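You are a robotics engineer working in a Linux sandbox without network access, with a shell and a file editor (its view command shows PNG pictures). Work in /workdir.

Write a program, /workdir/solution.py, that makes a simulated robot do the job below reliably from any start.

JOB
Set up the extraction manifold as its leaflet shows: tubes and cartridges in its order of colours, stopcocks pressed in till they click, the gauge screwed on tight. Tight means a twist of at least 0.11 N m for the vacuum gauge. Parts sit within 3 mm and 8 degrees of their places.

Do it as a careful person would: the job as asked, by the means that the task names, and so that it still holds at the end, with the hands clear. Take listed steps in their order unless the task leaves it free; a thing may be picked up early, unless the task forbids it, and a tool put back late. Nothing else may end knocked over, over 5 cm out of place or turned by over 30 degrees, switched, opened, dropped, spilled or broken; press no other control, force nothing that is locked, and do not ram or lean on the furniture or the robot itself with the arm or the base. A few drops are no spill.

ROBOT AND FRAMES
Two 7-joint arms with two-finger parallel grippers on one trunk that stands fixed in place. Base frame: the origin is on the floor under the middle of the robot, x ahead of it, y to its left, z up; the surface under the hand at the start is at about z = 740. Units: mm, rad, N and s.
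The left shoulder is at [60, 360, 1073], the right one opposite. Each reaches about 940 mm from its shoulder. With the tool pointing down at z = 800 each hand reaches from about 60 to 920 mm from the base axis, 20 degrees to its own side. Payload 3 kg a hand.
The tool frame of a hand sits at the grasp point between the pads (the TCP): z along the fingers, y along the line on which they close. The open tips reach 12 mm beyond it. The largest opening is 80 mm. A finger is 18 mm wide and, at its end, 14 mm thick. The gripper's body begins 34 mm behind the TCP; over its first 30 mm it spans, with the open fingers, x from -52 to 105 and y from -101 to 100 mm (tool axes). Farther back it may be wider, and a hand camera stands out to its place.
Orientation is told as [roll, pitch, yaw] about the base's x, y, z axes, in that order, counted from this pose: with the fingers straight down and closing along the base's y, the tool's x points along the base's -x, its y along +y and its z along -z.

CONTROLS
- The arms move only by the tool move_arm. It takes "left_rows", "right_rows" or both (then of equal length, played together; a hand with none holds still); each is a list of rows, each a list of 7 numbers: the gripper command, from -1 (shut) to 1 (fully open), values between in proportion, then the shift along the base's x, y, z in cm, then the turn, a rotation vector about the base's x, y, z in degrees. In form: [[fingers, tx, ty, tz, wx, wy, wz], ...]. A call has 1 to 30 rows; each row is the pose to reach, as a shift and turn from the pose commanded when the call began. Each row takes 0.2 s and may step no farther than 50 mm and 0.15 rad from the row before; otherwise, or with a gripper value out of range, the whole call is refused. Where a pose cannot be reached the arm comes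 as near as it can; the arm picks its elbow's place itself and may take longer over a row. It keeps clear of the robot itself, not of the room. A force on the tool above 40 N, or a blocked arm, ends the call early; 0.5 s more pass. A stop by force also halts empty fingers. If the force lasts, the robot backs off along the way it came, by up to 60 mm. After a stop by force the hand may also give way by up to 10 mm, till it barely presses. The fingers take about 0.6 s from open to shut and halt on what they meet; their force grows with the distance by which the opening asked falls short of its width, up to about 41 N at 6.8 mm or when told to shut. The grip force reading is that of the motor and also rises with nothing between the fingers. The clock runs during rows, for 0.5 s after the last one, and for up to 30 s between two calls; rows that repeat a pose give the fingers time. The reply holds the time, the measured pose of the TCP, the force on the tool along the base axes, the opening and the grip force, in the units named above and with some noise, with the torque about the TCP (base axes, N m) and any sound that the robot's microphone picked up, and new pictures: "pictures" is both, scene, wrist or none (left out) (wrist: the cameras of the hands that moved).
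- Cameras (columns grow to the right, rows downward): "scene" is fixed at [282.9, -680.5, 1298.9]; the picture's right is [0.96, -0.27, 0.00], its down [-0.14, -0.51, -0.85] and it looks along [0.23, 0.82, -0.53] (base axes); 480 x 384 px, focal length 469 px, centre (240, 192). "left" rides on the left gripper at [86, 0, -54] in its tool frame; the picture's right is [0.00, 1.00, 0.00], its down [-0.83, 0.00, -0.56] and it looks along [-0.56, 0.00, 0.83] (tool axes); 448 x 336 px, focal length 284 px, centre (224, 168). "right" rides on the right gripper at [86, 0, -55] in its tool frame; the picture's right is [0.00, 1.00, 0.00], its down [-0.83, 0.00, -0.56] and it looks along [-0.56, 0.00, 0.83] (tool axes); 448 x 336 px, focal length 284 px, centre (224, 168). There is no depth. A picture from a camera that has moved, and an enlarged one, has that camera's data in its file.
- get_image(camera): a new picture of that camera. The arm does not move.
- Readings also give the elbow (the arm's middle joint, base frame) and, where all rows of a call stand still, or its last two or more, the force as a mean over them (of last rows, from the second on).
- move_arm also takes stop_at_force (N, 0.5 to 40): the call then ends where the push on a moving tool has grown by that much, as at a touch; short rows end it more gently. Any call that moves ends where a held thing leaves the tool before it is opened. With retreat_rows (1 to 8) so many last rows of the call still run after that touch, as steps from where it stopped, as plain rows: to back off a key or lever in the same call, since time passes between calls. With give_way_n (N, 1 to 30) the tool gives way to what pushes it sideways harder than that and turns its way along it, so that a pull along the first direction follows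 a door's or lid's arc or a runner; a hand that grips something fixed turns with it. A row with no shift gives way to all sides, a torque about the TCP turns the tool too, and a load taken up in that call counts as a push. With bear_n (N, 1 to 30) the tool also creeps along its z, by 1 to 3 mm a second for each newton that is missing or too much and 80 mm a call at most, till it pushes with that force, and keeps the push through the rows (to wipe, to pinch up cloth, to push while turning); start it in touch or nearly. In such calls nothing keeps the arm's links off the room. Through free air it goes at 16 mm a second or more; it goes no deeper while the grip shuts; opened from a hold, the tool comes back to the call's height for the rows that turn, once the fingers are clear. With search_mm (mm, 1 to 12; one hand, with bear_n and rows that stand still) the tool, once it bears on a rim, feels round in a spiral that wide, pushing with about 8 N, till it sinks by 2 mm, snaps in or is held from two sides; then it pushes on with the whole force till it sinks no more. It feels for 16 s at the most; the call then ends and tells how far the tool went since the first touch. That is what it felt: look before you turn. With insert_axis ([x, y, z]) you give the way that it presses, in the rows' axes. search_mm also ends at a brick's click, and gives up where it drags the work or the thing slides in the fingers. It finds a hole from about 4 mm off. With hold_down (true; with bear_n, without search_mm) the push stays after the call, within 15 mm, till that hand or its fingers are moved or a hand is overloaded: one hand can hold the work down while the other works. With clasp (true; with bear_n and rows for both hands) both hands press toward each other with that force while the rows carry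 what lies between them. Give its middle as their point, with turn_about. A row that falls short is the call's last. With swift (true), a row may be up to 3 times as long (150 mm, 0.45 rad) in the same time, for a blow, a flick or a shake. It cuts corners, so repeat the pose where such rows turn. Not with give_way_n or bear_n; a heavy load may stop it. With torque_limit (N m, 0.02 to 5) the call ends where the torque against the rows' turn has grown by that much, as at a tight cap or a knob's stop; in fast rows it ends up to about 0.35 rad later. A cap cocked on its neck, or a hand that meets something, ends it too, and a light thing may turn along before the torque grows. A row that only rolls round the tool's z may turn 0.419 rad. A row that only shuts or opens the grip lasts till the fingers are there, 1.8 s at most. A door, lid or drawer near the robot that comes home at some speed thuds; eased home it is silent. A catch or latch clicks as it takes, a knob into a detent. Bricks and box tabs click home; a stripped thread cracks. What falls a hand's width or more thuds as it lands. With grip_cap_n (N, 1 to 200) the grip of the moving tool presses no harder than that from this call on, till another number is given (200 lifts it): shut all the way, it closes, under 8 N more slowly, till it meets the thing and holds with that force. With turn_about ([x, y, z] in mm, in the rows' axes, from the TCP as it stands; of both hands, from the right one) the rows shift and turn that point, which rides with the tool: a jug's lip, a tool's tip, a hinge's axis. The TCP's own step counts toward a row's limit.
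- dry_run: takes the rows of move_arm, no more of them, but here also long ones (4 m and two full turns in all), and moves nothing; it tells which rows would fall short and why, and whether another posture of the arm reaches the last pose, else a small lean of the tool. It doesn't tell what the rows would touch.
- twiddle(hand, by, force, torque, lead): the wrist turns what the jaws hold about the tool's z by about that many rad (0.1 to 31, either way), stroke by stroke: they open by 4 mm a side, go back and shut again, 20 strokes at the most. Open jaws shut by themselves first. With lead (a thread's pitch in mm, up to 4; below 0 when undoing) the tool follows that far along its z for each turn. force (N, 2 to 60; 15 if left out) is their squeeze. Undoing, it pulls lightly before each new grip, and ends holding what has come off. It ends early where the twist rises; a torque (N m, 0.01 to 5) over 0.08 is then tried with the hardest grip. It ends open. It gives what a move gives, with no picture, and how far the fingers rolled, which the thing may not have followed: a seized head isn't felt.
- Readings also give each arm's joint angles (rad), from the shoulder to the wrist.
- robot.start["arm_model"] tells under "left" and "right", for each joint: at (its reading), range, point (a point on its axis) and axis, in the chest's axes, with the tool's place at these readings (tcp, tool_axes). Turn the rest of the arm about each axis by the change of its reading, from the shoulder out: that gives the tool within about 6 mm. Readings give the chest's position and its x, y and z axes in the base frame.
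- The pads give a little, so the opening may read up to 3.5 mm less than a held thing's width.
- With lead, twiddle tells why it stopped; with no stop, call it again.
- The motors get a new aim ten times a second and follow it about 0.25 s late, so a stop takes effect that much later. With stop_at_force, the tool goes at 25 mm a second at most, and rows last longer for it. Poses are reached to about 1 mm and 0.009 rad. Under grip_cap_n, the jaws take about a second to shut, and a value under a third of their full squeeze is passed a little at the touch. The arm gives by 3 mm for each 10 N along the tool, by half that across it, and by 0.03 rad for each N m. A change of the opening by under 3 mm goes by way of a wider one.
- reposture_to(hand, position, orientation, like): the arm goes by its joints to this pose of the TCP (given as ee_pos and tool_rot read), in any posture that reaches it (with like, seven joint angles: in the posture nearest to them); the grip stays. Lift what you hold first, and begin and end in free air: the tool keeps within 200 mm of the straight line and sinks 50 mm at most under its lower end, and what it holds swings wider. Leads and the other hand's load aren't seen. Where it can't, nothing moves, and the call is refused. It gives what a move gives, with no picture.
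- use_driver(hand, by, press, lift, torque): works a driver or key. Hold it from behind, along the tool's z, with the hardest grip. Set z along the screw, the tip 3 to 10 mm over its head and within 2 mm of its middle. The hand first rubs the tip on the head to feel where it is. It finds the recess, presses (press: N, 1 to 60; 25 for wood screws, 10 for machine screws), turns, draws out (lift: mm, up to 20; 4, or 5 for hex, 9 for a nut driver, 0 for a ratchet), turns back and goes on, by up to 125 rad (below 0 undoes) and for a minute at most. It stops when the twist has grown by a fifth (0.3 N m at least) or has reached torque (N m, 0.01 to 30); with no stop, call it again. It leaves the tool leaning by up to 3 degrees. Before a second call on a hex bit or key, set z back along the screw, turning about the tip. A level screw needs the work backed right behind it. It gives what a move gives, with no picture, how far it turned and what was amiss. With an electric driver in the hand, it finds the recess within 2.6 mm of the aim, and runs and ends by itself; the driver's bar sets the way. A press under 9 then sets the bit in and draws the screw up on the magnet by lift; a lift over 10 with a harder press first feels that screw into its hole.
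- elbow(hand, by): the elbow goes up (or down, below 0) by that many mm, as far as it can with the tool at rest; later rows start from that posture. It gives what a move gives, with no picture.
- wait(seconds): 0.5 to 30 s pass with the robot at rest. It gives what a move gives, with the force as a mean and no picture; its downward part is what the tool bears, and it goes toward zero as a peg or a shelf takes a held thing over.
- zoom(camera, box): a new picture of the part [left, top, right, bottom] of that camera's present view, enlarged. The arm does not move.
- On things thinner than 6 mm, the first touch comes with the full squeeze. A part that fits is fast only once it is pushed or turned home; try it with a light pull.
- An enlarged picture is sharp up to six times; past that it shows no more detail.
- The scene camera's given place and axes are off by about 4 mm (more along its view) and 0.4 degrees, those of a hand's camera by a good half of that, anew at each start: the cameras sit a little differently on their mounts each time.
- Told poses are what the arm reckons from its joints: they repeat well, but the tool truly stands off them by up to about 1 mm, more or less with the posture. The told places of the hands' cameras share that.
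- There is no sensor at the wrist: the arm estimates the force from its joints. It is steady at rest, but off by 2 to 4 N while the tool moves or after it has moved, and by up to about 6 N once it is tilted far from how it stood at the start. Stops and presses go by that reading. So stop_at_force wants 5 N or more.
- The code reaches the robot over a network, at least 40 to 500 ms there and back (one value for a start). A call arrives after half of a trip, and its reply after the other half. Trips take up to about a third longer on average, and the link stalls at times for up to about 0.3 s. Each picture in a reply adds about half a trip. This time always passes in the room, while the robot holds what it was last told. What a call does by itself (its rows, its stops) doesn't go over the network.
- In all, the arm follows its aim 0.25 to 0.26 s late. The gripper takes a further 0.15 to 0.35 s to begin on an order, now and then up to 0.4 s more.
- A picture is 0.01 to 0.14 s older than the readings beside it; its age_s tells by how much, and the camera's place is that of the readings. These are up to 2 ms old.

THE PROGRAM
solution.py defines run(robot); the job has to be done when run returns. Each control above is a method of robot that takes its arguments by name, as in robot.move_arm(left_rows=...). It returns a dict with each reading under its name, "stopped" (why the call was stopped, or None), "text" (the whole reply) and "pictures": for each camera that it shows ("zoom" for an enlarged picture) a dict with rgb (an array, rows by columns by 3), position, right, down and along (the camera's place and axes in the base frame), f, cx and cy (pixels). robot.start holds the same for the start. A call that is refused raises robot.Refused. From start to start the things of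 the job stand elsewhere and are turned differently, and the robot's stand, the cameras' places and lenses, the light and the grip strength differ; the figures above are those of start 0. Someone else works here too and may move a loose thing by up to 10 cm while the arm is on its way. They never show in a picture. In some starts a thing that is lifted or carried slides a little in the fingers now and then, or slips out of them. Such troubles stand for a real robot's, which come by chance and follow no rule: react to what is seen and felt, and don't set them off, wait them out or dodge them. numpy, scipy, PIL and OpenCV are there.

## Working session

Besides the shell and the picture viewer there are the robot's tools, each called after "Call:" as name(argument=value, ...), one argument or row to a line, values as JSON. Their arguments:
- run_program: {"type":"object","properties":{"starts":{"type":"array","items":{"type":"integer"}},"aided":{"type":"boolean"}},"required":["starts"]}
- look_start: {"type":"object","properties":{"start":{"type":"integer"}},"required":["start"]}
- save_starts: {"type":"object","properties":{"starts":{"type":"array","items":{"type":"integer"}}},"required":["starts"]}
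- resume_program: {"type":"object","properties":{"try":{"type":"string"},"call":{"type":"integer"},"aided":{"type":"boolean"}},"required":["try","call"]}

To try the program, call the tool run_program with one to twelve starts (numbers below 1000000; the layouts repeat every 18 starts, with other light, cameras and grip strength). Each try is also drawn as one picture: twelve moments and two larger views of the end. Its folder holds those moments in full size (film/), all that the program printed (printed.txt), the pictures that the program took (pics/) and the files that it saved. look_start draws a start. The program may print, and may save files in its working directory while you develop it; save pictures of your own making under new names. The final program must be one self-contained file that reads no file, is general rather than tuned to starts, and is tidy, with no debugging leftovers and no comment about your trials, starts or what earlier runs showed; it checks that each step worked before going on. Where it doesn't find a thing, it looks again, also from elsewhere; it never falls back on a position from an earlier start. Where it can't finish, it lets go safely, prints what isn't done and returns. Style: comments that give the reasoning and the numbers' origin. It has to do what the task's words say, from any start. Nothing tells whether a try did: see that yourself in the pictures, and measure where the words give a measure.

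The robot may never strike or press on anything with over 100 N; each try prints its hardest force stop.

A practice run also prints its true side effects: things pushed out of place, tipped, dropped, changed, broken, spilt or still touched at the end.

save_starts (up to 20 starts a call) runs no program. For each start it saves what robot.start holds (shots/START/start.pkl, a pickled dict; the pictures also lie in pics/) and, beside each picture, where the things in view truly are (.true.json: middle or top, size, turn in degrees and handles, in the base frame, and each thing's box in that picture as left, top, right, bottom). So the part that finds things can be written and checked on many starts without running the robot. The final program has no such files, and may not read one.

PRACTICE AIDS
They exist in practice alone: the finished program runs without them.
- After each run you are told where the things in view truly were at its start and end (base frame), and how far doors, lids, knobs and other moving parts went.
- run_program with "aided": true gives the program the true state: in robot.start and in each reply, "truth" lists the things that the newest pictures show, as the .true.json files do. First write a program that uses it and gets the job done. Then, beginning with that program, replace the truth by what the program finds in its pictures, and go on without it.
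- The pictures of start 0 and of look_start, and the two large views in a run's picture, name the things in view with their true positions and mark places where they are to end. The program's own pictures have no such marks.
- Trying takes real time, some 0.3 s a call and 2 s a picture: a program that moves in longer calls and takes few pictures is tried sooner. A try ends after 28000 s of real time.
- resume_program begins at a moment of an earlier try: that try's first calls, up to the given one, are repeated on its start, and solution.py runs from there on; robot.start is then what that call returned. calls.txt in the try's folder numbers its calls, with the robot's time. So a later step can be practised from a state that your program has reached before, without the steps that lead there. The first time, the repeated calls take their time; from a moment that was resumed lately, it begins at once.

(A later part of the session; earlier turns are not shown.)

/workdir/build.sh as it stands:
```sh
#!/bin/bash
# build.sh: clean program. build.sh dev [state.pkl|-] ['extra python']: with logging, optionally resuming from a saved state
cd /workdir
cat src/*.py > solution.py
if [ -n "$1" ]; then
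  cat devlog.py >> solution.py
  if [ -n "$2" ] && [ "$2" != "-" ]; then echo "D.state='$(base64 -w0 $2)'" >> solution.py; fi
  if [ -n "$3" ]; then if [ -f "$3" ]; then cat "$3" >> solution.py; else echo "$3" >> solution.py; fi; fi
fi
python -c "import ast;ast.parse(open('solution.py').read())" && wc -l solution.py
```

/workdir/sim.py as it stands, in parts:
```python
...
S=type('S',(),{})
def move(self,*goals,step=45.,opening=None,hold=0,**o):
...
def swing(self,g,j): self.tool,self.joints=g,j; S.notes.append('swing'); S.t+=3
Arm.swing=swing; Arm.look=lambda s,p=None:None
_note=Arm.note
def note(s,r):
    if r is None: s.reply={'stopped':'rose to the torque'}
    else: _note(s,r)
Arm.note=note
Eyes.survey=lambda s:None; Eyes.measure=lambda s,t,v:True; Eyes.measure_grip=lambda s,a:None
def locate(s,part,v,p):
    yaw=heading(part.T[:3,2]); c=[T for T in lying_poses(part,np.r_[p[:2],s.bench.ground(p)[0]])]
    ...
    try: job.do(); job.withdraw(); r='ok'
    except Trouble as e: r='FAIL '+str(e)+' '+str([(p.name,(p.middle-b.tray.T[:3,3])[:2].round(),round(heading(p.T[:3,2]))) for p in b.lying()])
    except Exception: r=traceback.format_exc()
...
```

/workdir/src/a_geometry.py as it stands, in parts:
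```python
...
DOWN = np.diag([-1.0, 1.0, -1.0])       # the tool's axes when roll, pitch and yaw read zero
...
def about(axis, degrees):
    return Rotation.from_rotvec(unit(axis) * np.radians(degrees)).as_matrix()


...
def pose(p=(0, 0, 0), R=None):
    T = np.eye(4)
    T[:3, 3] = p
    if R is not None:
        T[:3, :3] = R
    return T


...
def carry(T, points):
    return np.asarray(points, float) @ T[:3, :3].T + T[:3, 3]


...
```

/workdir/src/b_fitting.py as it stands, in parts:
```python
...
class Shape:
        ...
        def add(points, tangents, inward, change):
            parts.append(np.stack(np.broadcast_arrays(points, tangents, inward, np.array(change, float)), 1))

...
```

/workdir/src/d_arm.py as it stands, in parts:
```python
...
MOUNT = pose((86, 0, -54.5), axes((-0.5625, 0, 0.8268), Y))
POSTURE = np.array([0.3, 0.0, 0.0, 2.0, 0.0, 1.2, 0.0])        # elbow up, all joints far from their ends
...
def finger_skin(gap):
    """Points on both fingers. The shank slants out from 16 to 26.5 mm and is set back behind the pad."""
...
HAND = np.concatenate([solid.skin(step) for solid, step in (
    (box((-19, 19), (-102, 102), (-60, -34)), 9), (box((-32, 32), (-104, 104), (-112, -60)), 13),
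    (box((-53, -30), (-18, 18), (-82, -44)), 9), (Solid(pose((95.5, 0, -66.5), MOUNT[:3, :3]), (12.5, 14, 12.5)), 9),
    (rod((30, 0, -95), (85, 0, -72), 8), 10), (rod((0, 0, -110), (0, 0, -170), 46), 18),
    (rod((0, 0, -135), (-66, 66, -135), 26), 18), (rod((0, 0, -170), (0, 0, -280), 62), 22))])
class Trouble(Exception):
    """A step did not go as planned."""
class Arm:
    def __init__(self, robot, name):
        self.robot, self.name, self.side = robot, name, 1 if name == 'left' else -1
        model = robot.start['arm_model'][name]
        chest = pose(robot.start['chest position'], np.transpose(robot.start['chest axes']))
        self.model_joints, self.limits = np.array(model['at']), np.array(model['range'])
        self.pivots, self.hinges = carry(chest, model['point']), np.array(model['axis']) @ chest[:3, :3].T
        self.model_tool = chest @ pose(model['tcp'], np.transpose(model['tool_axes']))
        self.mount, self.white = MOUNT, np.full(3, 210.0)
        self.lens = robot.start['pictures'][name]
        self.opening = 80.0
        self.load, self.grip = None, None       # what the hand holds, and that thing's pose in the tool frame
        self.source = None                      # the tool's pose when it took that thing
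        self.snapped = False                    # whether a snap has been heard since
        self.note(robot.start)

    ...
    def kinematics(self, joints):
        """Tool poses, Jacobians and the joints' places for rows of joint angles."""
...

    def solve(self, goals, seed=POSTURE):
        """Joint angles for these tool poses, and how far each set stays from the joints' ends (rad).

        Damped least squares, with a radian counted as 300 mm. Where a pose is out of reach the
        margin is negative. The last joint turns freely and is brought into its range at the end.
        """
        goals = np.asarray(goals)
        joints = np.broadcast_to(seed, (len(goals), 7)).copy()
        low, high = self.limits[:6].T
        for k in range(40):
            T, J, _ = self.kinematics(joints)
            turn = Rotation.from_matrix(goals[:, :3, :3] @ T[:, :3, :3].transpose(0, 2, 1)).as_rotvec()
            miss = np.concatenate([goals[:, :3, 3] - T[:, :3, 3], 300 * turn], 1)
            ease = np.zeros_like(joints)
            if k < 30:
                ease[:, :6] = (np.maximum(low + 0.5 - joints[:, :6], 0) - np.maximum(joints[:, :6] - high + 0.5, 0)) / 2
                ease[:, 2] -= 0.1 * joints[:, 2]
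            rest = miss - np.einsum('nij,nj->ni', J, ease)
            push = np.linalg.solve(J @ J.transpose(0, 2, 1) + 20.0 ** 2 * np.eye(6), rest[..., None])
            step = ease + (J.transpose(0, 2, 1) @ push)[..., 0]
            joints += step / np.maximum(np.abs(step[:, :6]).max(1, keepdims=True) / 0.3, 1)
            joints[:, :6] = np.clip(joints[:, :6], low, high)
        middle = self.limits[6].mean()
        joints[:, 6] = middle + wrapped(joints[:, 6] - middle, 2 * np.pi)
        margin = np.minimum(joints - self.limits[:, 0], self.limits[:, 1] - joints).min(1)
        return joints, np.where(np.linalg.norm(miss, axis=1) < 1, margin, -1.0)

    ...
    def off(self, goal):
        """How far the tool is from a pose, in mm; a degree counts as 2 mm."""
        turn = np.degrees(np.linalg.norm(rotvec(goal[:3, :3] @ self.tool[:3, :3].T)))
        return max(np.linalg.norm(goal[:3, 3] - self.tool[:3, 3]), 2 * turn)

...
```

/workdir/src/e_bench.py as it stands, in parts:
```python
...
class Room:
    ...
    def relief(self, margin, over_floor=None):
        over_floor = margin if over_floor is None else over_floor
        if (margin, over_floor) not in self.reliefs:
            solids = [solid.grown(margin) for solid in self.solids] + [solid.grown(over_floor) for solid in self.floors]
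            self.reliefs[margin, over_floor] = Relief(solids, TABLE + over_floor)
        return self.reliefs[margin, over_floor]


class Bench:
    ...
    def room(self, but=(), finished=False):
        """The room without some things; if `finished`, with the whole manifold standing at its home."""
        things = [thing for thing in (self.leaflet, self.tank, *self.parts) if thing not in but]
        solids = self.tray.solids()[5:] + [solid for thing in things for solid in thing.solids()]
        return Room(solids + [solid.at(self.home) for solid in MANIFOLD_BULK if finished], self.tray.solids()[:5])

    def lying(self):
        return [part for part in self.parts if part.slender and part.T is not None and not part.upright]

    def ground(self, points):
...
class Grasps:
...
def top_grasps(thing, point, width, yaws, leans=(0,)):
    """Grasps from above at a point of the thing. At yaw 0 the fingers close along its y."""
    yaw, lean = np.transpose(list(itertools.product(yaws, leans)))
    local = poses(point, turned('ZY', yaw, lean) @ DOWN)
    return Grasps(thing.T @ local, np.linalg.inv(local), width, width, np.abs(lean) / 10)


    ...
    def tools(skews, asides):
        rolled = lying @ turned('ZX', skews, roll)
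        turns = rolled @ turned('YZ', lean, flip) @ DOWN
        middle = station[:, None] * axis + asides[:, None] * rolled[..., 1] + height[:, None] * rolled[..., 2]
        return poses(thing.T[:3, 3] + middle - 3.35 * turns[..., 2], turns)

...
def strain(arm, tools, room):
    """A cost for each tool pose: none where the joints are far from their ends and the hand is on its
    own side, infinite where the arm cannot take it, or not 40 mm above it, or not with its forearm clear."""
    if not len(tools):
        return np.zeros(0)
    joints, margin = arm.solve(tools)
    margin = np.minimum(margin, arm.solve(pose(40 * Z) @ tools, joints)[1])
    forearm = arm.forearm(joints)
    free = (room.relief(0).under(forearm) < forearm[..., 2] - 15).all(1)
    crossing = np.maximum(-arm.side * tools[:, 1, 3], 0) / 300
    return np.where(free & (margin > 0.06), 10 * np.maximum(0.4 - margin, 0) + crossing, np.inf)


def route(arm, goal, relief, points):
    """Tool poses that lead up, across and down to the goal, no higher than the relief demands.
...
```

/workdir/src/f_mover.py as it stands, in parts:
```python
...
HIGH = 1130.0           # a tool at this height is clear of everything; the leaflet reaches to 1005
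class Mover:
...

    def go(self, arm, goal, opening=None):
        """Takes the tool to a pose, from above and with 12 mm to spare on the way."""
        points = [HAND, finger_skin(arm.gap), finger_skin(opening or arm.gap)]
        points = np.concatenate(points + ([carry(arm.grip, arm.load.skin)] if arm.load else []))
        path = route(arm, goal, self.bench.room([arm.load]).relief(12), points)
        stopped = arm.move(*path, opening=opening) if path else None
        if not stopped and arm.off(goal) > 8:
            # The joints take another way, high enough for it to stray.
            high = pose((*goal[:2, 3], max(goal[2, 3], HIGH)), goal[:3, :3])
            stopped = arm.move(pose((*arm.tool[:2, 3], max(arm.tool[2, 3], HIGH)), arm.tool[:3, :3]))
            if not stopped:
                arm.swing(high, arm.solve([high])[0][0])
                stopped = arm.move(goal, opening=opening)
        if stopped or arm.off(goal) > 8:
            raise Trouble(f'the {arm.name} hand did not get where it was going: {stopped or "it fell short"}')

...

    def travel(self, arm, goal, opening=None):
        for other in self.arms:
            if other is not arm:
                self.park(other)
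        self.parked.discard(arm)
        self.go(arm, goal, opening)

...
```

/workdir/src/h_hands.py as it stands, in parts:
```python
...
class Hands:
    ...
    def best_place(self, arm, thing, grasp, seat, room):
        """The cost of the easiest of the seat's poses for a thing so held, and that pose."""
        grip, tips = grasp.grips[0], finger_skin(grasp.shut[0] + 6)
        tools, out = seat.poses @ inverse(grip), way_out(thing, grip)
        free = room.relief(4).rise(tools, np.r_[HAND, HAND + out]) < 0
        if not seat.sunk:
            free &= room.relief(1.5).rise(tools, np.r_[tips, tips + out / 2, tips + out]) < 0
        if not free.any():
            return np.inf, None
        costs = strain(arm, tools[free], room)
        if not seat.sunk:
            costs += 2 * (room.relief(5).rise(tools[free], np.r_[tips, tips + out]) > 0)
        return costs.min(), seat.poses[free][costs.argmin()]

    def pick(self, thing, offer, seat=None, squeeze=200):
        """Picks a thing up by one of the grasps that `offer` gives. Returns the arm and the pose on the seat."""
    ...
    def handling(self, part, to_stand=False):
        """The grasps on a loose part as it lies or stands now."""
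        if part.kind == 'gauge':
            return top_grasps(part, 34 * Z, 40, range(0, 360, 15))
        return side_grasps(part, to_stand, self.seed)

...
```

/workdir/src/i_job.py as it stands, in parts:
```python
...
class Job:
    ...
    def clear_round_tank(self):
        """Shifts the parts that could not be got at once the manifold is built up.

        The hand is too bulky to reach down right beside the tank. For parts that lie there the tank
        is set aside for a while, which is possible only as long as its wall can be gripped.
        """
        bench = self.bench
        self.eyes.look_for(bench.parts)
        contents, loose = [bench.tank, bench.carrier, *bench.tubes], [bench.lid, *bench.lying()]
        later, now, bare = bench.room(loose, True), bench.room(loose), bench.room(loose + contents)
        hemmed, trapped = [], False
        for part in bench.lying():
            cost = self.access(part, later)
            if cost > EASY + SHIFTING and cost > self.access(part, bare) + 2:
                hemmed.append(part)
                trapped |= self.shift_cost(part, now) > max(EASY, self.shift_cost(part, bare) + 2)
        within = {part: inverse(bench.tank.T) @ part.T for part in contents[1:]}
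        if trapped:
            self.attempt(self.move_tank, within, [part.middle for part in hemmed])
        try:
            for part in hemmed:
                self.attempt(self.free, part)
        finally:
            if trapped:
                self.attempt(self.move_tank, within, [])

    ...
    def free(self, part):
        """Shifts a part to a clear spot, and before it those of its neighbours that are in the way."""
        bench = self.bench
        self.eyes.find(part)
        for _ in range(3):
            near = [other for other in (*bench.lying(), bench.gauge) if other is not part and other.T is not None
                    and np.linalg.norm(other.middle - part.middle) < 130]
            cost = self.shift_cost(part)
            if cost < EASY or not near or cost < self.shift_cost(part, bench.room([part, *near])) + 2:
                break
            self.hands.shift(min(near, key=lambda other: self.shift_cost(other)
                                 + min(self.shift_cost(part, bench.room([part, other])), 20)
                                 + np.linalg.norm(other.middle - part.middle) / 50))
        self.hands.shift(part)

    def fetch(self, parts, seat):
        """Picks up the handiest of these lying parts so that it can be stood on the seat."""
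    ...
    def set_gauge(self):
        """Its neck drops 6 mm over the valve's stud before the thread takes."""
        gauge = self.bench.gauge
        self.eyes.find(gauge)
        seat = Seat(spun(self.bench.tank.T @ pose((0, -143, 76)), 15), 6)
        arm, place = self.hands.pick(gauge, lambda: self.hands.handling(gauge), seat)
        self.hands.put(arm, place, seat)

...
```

```bash
cd /workdir && python - <<'EOF'
def sub(p,a,b):
    s=open(p).read(); assert s.count(a)==1,(p,a,s.count(a)); open(p,'w').write(s.replace(a,b))
sub('src/d_arm.py','''        self.mount, self.white = MOUNT''','''        self.length = self.stretch(POSTURE + np.outer(np.linspace(-2, 0, 41), np.eye(7)[3])).max()
        self.mount, self.white = MOUNT''')
sub('src/d_arm.py','''    def solve(self, goals, seed=POSTURE):
        """Joint angles for these tool poses, and how far each set stays from the joints' ends (rad).

        Damped least squares, with a radian counted as 300 mm. Where a pose is out of reach the
        margin is negative. The last joint turns freely and is brought into its range at the end.
        """''','''    def stretch(self, joints):
        """How far the wrist is from the shoulder."""
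        pivots = self.kinematics(joints)[2]
        return np.linalg.norm(pivots[:, :, 5] - pivots[:, :, 1], axis=1)

    def solve(self, goals, seed=POSTURE):
        """Joint angles for these tool poses, and how far each set stays from the joints' ends (rad).

        Damped least squares, with a radian counted as 300 mm. The last joint turns freely and is
        brought into its range at the end. The stretched arm is an end too, 150 mm short of it
        counting as a radian. Where a pose is out of reach the margin is negative.
        """''')
sub('src/d_arm.py','''        return joints, np.where(np.linalg.norm(miss''','''        margin = np.minimum(margin, (self.length - self.stretch(joints)) / 150)
        return joints, np.where(np.linalg.norm(miss''')
sub('src/e_bench.py','''    return np.where(free & (margin > 0.06), 10 * np.maximum(0.4 - margin, 0) + crossing, np.inf)
''','''    # With the sixth joint near zero the fifth and the last one line up, and must spin for small moves.
    twist = 3 * np.maximum(np.abs(joints[:, 4]) - 1.6, 0) + 4 * np.maximum(0.7 - joints[:, 5], 0)
    usable = free & (margin > 0.06) & (np.abs(joints[:, 4]) < 2.2)
    return np.where(usable, 10 * np.maximum(0.4 - margin, 0) + crossing + twist, np.inf)
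''')
sub('src/e_bench.py','''    """A cost for each tool pose: none where the joints are far from their ends and the hand is on its
    own side, infinite where the arm cannot take it, or not 40 mm above it, or not with its forearm clear."""''',
'''    """A cost for each tool pose: none where the arm is at ease and on its own side, infinite where it
    cannot take the pose, or not 40 mm above it, or not with its forearm clear."""''')
sub('src/e_bench.py','''    def lying(self):
        return [part for part in self.parts if part.slender and part.T is not None and not part.upright]
''','''    def scattered(self):
        """The small parts that are known to lie about."""
        return [part for part in self.parts if part.T is not None and not part.placed
                and (part is self.gauge or part.slender and not part.upright)]
''')
s=open('src/i_job.py').read()
s=s.replace('''(*bench.lying(), bench.gauge) if other is not part and other.T is not None
                    and np''','''bench.scattered() if other is not part and np''').replace('bench.lying()','bench.scattered()')
s=s.replace('''        arm, place = self.hands.pick(gauge, lambda: self.hands.handling(gauge), seat)
''','''        arm, place = self.fetch([gauge], seat)
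''')
open('src/i_job.py','w').write(s)
sub('src/h_hands.py','''top_grasps(part, 34 * Z, 40, range(0, 360, 15))''','''top_grasps(part, 33 * Z, 40, range(0, 360, 15), (0, -15, 15, -30, 30))''')
sub('src/h_hands.py','''        costs = strain(arm, tools[free], room)
        if not seat.sunk:''','''        costs = strain(arm, tools[free], room)
        if out.any():
            costs = np.maximum(costs, strain(arm, tools[free] @ pose(out), room))
        if not seat.sunk:''')
s=open('src/f_mover.py').read()
a=s.index("    def go(self"); b=s.index("    def travel(")
s=s[:a]+'''    def glide(self, arm, goal, opening=None):
        """Takes the tool to a pose, from above and with 12 mm to spare on the way. Returns whether it got there."""
        points = [HAND, finger_skin(arm.gap), finger_skin(opening or arm.gap)]
        points = np.concatenate(points + ([carry(arm.grip, arm.load.skin)] if arm.load else []))
        path = route(arm, goal, self.bench.room([arm.load]).relief(12), points)
        if path and arm.move(*path, opening=opening):
            raise Trouble(f'the {arm.name} hand was stopped on its way: {arm.reply["stopped"]}')
        return arm.off(goal) < 8

    def retire(self, arm):
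        """Takes the tool to its waiting place; if the joints are wound up for that, then by a swing in free air."""
        waiting = pose((330, 560 * arm.side, HIGH), DOWN)
        if not self.glide(arm, waiting):
            arm.move(pose((*arm.tool[:2, 3], max(arm.tool[2, 3], HIGH)), arm.tool[:3, :3]))
            arm.swing(waiting, arm.solve([waiting])[0][0])

    def go(self, arm, goal, opening=None):
        if not self.glide(arm, goal, opening):
            self.retire(arm)
            if not self.glide(arm, goal, opening):
                raise Trouble(f'the {arm.name} hand cannot get where it should')

    def park(self, arm):
        if arm not in self.parked:
            self.retire(arm)
            self.parked.add(arm)

'''+s[b:]
open('src/f_mover.py','w').write(s)
s=open('sim.py').read().replace('b.lying()','b.scattered()').replace("Arm.swing=swing;","""Arm.swing=swing
_glide=Mover.glide
def glide(s,a,g,o=None):
    T=a.tool; r=_glide(s,a,g,o)
    if not r: S.notes.append(f'noroute{a.name[0]}{T[:3,3].round()}{T[:3,2].round(1)}->{g[:3,3].round()}{g[:3,2].round(1)}')
    return r
Mover.glide=glide
pass;""")
open('sim.py','w').write(s)
EOF
./build.sh dev; export OMP_NUM_THREADS=1 OPENBLAS_NUM_THREADS=1; (python sim.py 1 3 2 0 4 5 11 13 14 > tmp/o1.txt 2>&1 & python sim.py 9 6 12 7 8 10 15 16 17 > tmp/o2.txt 2>&1 &) ; sleep 400; cat tmp/o1.txt tmp/o2.txt
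```

```text
1910 solution.py
1 [550. 108.] ok cpu 132 t 746 carrL4 ~cL5 sR3 ~sR2 sR2 ~sR3 sL2 ~sL5 sR3 sR4 cR2 cR7 cL5 ~cL5 cR2 gaugR5
3 [500.  58.] ok cpu 122 t 697 lidL3 sR7 ~sR5 sR2 ~sL6 sL2 ~cR2 ~sR5 sR2 cL7 cL6 cL10 cR2 gaugR4
2 [550. 108.] ok cpu 131 t 741 carrL4 tankR4 ~sL2 ~cL3 ~cL3 tankR4 sL2 sR3 sL4 sR7 cR2 cR8 cL2 cL5 gaugR3
9 [500.   8.] ok cpu 115 t 713 lidL3 sR3 sL3 ~sL7 sR3 ~sR7 sR2 cL2 cR7 cL2 ~cL4 cR3 gaugR5
6 [600. 108.] ok cpu 130 t 777 tankR2 ~sL2 tankR2 sL2 ~sR6 sR2 sR4 ~sR6 sR4 sR10 cL7 cR3 cL2 ~cR2 cL6 gaugR2
12 [600.   8.] ok cpu 149 t 788 tankR2 ~sR2 ~cL2 tankR2 sR2 sR2 ~sR6 sR5 ~cR2 ~sR5 sR2 cR2 cR4 cL2 cR2 gaugR3
```

Call:
run_program(
  starts=[2,15,12,0],
  aided=true,
)

```text
start 2: the program ran to its end; ended at 1491 s after 684 calls; force stops 0; side effects: none; picture: runs/020_start2/film.png
truly, at the start (base frame, mm): tube carrier middle [460.0, 338.0, 802.0], turned -90.0 degrees; manifold lid middle [585.0, 338.0, 767.0], turned -90.0 degrees; collection tube middle [610.0, -174.0, 796.0], turned -90.0 degrees; extraction cartridge middle [479.0, 115.0, 755.0], turned 156.0 degrees; collection tube middle [610.0, -90.0, 796.0], turned -90.0 degrees; extraction cartridge middle [356.0, -124.0, 757.0], turned -152.0 degrees; collection tube middle [610.0, -216.0, 796.0], turned -90.0 degrees; extraction cartridge middle [462.0, 217.0, 755.0], turned 84.0 degrees; collection tube middle [610.0, -132.0, 796.0], turned -90.0 degrees; extraction cartridge middle [626.0, 1.0, 755.0], turned -22.0 degrees; stopcock middle [319.0, 15.0, 746.0], turned 24.0 degrees; stopcock middle [627.0, 73.0, 752.0], turned -125.0 degrees; stopcock middle [443.0, -293.0, 746.0], turned -169.0 degrees; stopcock middle [364.0, -204.0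, 752.0], turned -11.0 degrees; vacuum gauge middle [335.0, 186.0, 756.0], turned 13.0 degrees; manifold tank middle [550.0, 79.0, 812.0], turned -90.0 degrees
truly, at the end (base frame, mm): tube carrier middle [557.0, 108.0, 813.0], turned -90.0 degrees; manifold lid middle [555.0, 110.0, 893.0], turned -90.0 degrees; extraction cartridge middle [554.0, 179.0, 944.0], turned -126.0 degrees; collection tube middle [557.0, 137.0, 811.0], turned -90.0 degrees; collection tube middle [557.0, 79.0, 811.0], turned -91.0 degrees; extraction cartridge middle [555.0, 81.0, 944.0], turned -86.0 degrees; collection tube middle [557.0, 39.0, 811.0], turned -90.0 degrees; extraction cartridge middle [555.0, 41.0, 944.0], turned -172.0 degrees; stopcock middle [551.0, 41.0, 899.0], turned -90.0 degrees; vacuum gauge middle [556.0, -34.0, 834.0], turned -74.0 degrees
Trouble: the red cartridge is not where it should be.
Trouble: the blue cartridge does not go in.
The manifold is set up.
robot 1491s cpu 165s calls 684 pics 123

start 15: the program ran to its end; ended at 788 s after 360 calls; force stops 0; side effects: none; picture: runs/020_start15/film.png
truly, at the start (base frame, mm): tube carrier middle [386.0, 449.0, 802.0], turned -45.0 degrees; manifold lid middle [535.0, 438.0, 767.0], turned -90.0 degrees; collection tube middle [560.0, -74.0, 796.0], turned -90.0 degrees; extraction cartridge middle [624.0, -206.0, 749.0], turned 52.0 degrees; collection tube middle [560.0, 10.0, 796.0], turned -90.0 degrees; extraction cartridge middle [464.0, -236.0, 749.0], turned -158.0 degrees; collection tube middle [560.0, -116.0, 796.0], turned -90.0 degrees; extraction cartridge middle [279.0, 33.0, 755.0], turned -65.0 degrees; collection tube middle [560.0, -32.0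, 796.0], turned -90.0 degrees; extraction cartridge middle [348.0, -227.0, 749.0], turned -109.0 degrees; stopcock middle [363.0, 52.0, 752.0], turned 36.0 degrees; stopcock middle [321.0, 190.0, 752.0], turned -91.0 degrees; stopcock middle [572.0, -209.0, 746.0], turned 6.0 degrees; stopcock middle [599.0, -98.0, 752.0], turned -89.0 degrees; vacuum gauge middle [335.0, 316.0, 762.0], turned 13.0 degrees; manifold tank middle [500.0, 179.0, 812.0], turned -90.0 degrees
truly, at the end (base frame, mm): tube carrier middle [501.0, 208.0, 813.0], turned -91.0 degrees; manifold lid middle [500.0, 208.0, 893.0], turned -90.0 degrees; extraction cartridge middle [624.0, -206.0, 749.0], turned 52.0 degrees; collection tube middle [501.0, 237.0, 811.0], turned -105.0 degrees; extraction cartridge middle [500.0, 237.0, 944.0], turned -178.0 degrees; extraction cartridge middle [638.0, 182.0, 749.0], turned 160.0 degrees; extraction cartridge middle [348.0, -227.0, 749.0], turned -109.0 degrees; stopcock middle [495.0, 277.0, 899.0], turned -91.0 degrees; stopcock middle [495.0, 179.0, 899.0], turned -90.0 degrees; stopcock middle [495.0, 237.0, 899.0], turned -90.0 degrees; stopcock middle [495.0, 139.0, 899.0], turned -90.0 degrees; vacuum gauge middle [335.0, 316.0, 762.0], turned 13.0 degrees; manifold tank middle [500.0, 179.0, 812.0], turned -90.0 degrees; manifold kit tray middle [455.0, 200.0, 758.0], turned -90.0 degrees; extraction manifold leaflet middle [746.0, 187.0, 873.0], turned -91.0 degrees
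Trouble: the left hand cannot get where it should.
"solution.py", line 1846, in _
    T0=thing.T; _shares.clear(); r=f(self,thing,views); _views('measure',thing,views,T0)
                                   ~^^^^^^^^^^^^^^^^^^
  File "solution.py", line 1300, in measure
    T, share = self.settle(thing, search(thing.shape, guesses, views, 8, 2)[0][1], views)
                                  ~~~~~~^^^^^^^^^^^^^^^^^^^^^^^^^^^^^^^^^^^
  File "solution.py", line 438, in search
    score = scores(T, places, 160)
  File "solution.py", line 423, in scores
    edges = edges[np.linspace(0, len(edges) - 1, most).astype(int)]
            ~~~~~^^^^^^^^^^^^^^^^^^^^^^^^^^^^^^^^^^^^^^^^^^^^^^^^^^
IndexError: index 0 is out of bounds for axis 0 with size 0

robot 787s cpu 90s calls 360 pics 85

start 12: the program ran to its end; ended at 1562 s after 688 calls; force stops 0; side effects: none; picture: runs/020_start12/film.png
truly, at the start (base frame, mm): tube carrier middle [510.0, 238.0, 802.0], turned -90.0 degrees; manifold lid middle [635.0, 238.0, 767.0], turned -90.0 degrees; collection tube middle [660.0, -274.0, 796.0], turned -90.0 degrees; extraction cartridge middle [610.0, -147.0, 755.0], turned 116.0 degrees; collection tube middle [660.0, -190.0, 796.0], turned -92.0 degrees; extraction cartridge middle [454.0, -397.0, 749.0], turned -75.0 degrees; collection tube middle [660.0, -316.0, 796.0], turned -90.0 degrees; extraction cartridge middle [364.0, -101.0, 749.0], turned -112.0 degrees; collection tube middle [660.0, -232.0, 796.0], turned -90.0 degrees; extraction cartridge middle [555.0, -455.0, 749.0], turned 14.0 degrees; stopcock middle [681.0, -68.0, 752.0], turned -111.0 degrees; stopcock middle [510.0, -373.0, 746.0], turned 79.0 degrees; stopcock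 middle [377.0, -329.0, 746.0], turned 3.0 degrees; stopcock middle [420.0, -127.0, 752.0], turned 59.0 degrees; vacuum gauge middle [429.0, 170.0, 762.0], turned 127.0 degrees; manifold tank middle [600.0, -21.0, 812.0], turned -90.0 degrees
truly, at the end (base frame, mm): tube carrier middle [608.0, 1.0, 813.0], turned -90.0 degrees; manifold lid middle [609.0, 3.0, 893.0], turned -89.0 degrees; collection tube middle [608.0, -28.0, 811.0], turned 89.0 degrees; extraction cartridge middle [609.0, -26.0, 954.0], turned -70.0 degrees; collection tube middle [608.0, -68.0, 811.0], turned -90.0 degrees; stopcock middle [604.0, -26.0, 899.0], turned -89.0 degrees; vacuum gauge middle [610.0, -140.0, 834.0], turned 38.0 degrees
Trouble: the yellow cartridge slipped out of the fingers.
Trouble: the stopcock does not go in.
Trouble: the red cartridge slipped out of the fingers.
Trouble: the gauge slipped out of the fingers.
The manifold is set up.
robot 1562s cpu 170s calls 688 pics 124

start 0: the program ran to its end; ended at 958 s after 428 calls; force stops 0; side effects: none; picture: runs/020_start0/film.png
truly, at the start (base frame, mm): tube carrier middle [450.0, 308.0, 802.0], turned 93.0 degrees; manifold lid middle [585.0, 338.0, 767.0], turned -90.0 degrees; collection tube middle [610.0, -174.0, 796.0], turned -90.0 degrees; extraction cartridge middle [647.0, -186.0, 755.0], turned -176.0 degrees; collection tube middle [610.0, -90.0, 796.0], turned -90.0 degrees; extraction cartridge middle [575.0, -184.0, 755.0], turned 5.0 degrees; collection tube middle [610.0, -216.0, 796.0], turned -90.0 degrees; extraction cartridge middle [472.0, -153.0, 755.0], turned -14.0 degrees; collection tube middle [610.0, -132.0, 796.0], turned -90.0 degrees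; extraction cartridge middle [626.0, -40.0, 755.0], turned -45.0 degrees; stopcock middle [396.0, 101.0, 752.0], turned 157.0 degrees; stopcock middle [323.0, -182.0, 746.0], turned 12.0 degrees; stopcock middle [340.0, 73.0, 750.0], turned -2.0 degrees; stopcock middle [483.0, -255.0, 753.0], turned 66.0 degrees; vacuum gauge middle [425.0, -8.0, 762.0], turned 60.0 degrees; manifold tank middle [550.0, 79.0, 812.0], turned -90.0 degrees
truly, at the end (base frame, mm): tube carrier middle [550.0, 106.0, 813.0], turned 90.0 degrees; manifold lid middle [551.0, 109.0, 893.0], turned -90.0 degrees; collection tube middle [550.0, 175.0, 811.0], turned -90.0 degrees; extraction cartridge middle [629.0, -339.0, 749.0], turned 154.0 degrees; collection tube middle [550.0, 135.0, 811.0], turned -90.0 degrees; extraction cartridge middle [575.0, -184.0, 755.0], turned 5.0 degrees; extraction cartridge middle [386.0, -310.0, 749.0], turned 49.0 degrees; stopcock middle [546.0, 138.0, 899.0], turned -90.0 degrees; stopcock middle [340.0, 73.0, 750.0], turned -2.0 degrees; vacuum gauge middle [425.0, -8.0, 762.0], turned 60.0 degrees
Trouble: no hand has room to take the stopcock.
Trouble: there is no clear spot for the stopcock.
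Trouble: no hand has room to take the red cartridge.
Trouble: no hand has room to take the yellow cartridge.
Trouble: no hand has room to take the yellow cartridge.
Trouble: no hand has room to take the yellow cartridge.
Trouble: no hand has room to take the yellow cartridge.
Stopping: it went wrong 5 times over.
Not done: stopcock, red cartridge, yellow cartridge, green cartridge, blue cartridge, gauge, tightening the gauge.
robot 958s cpu 212s calls 428 pics 99
```

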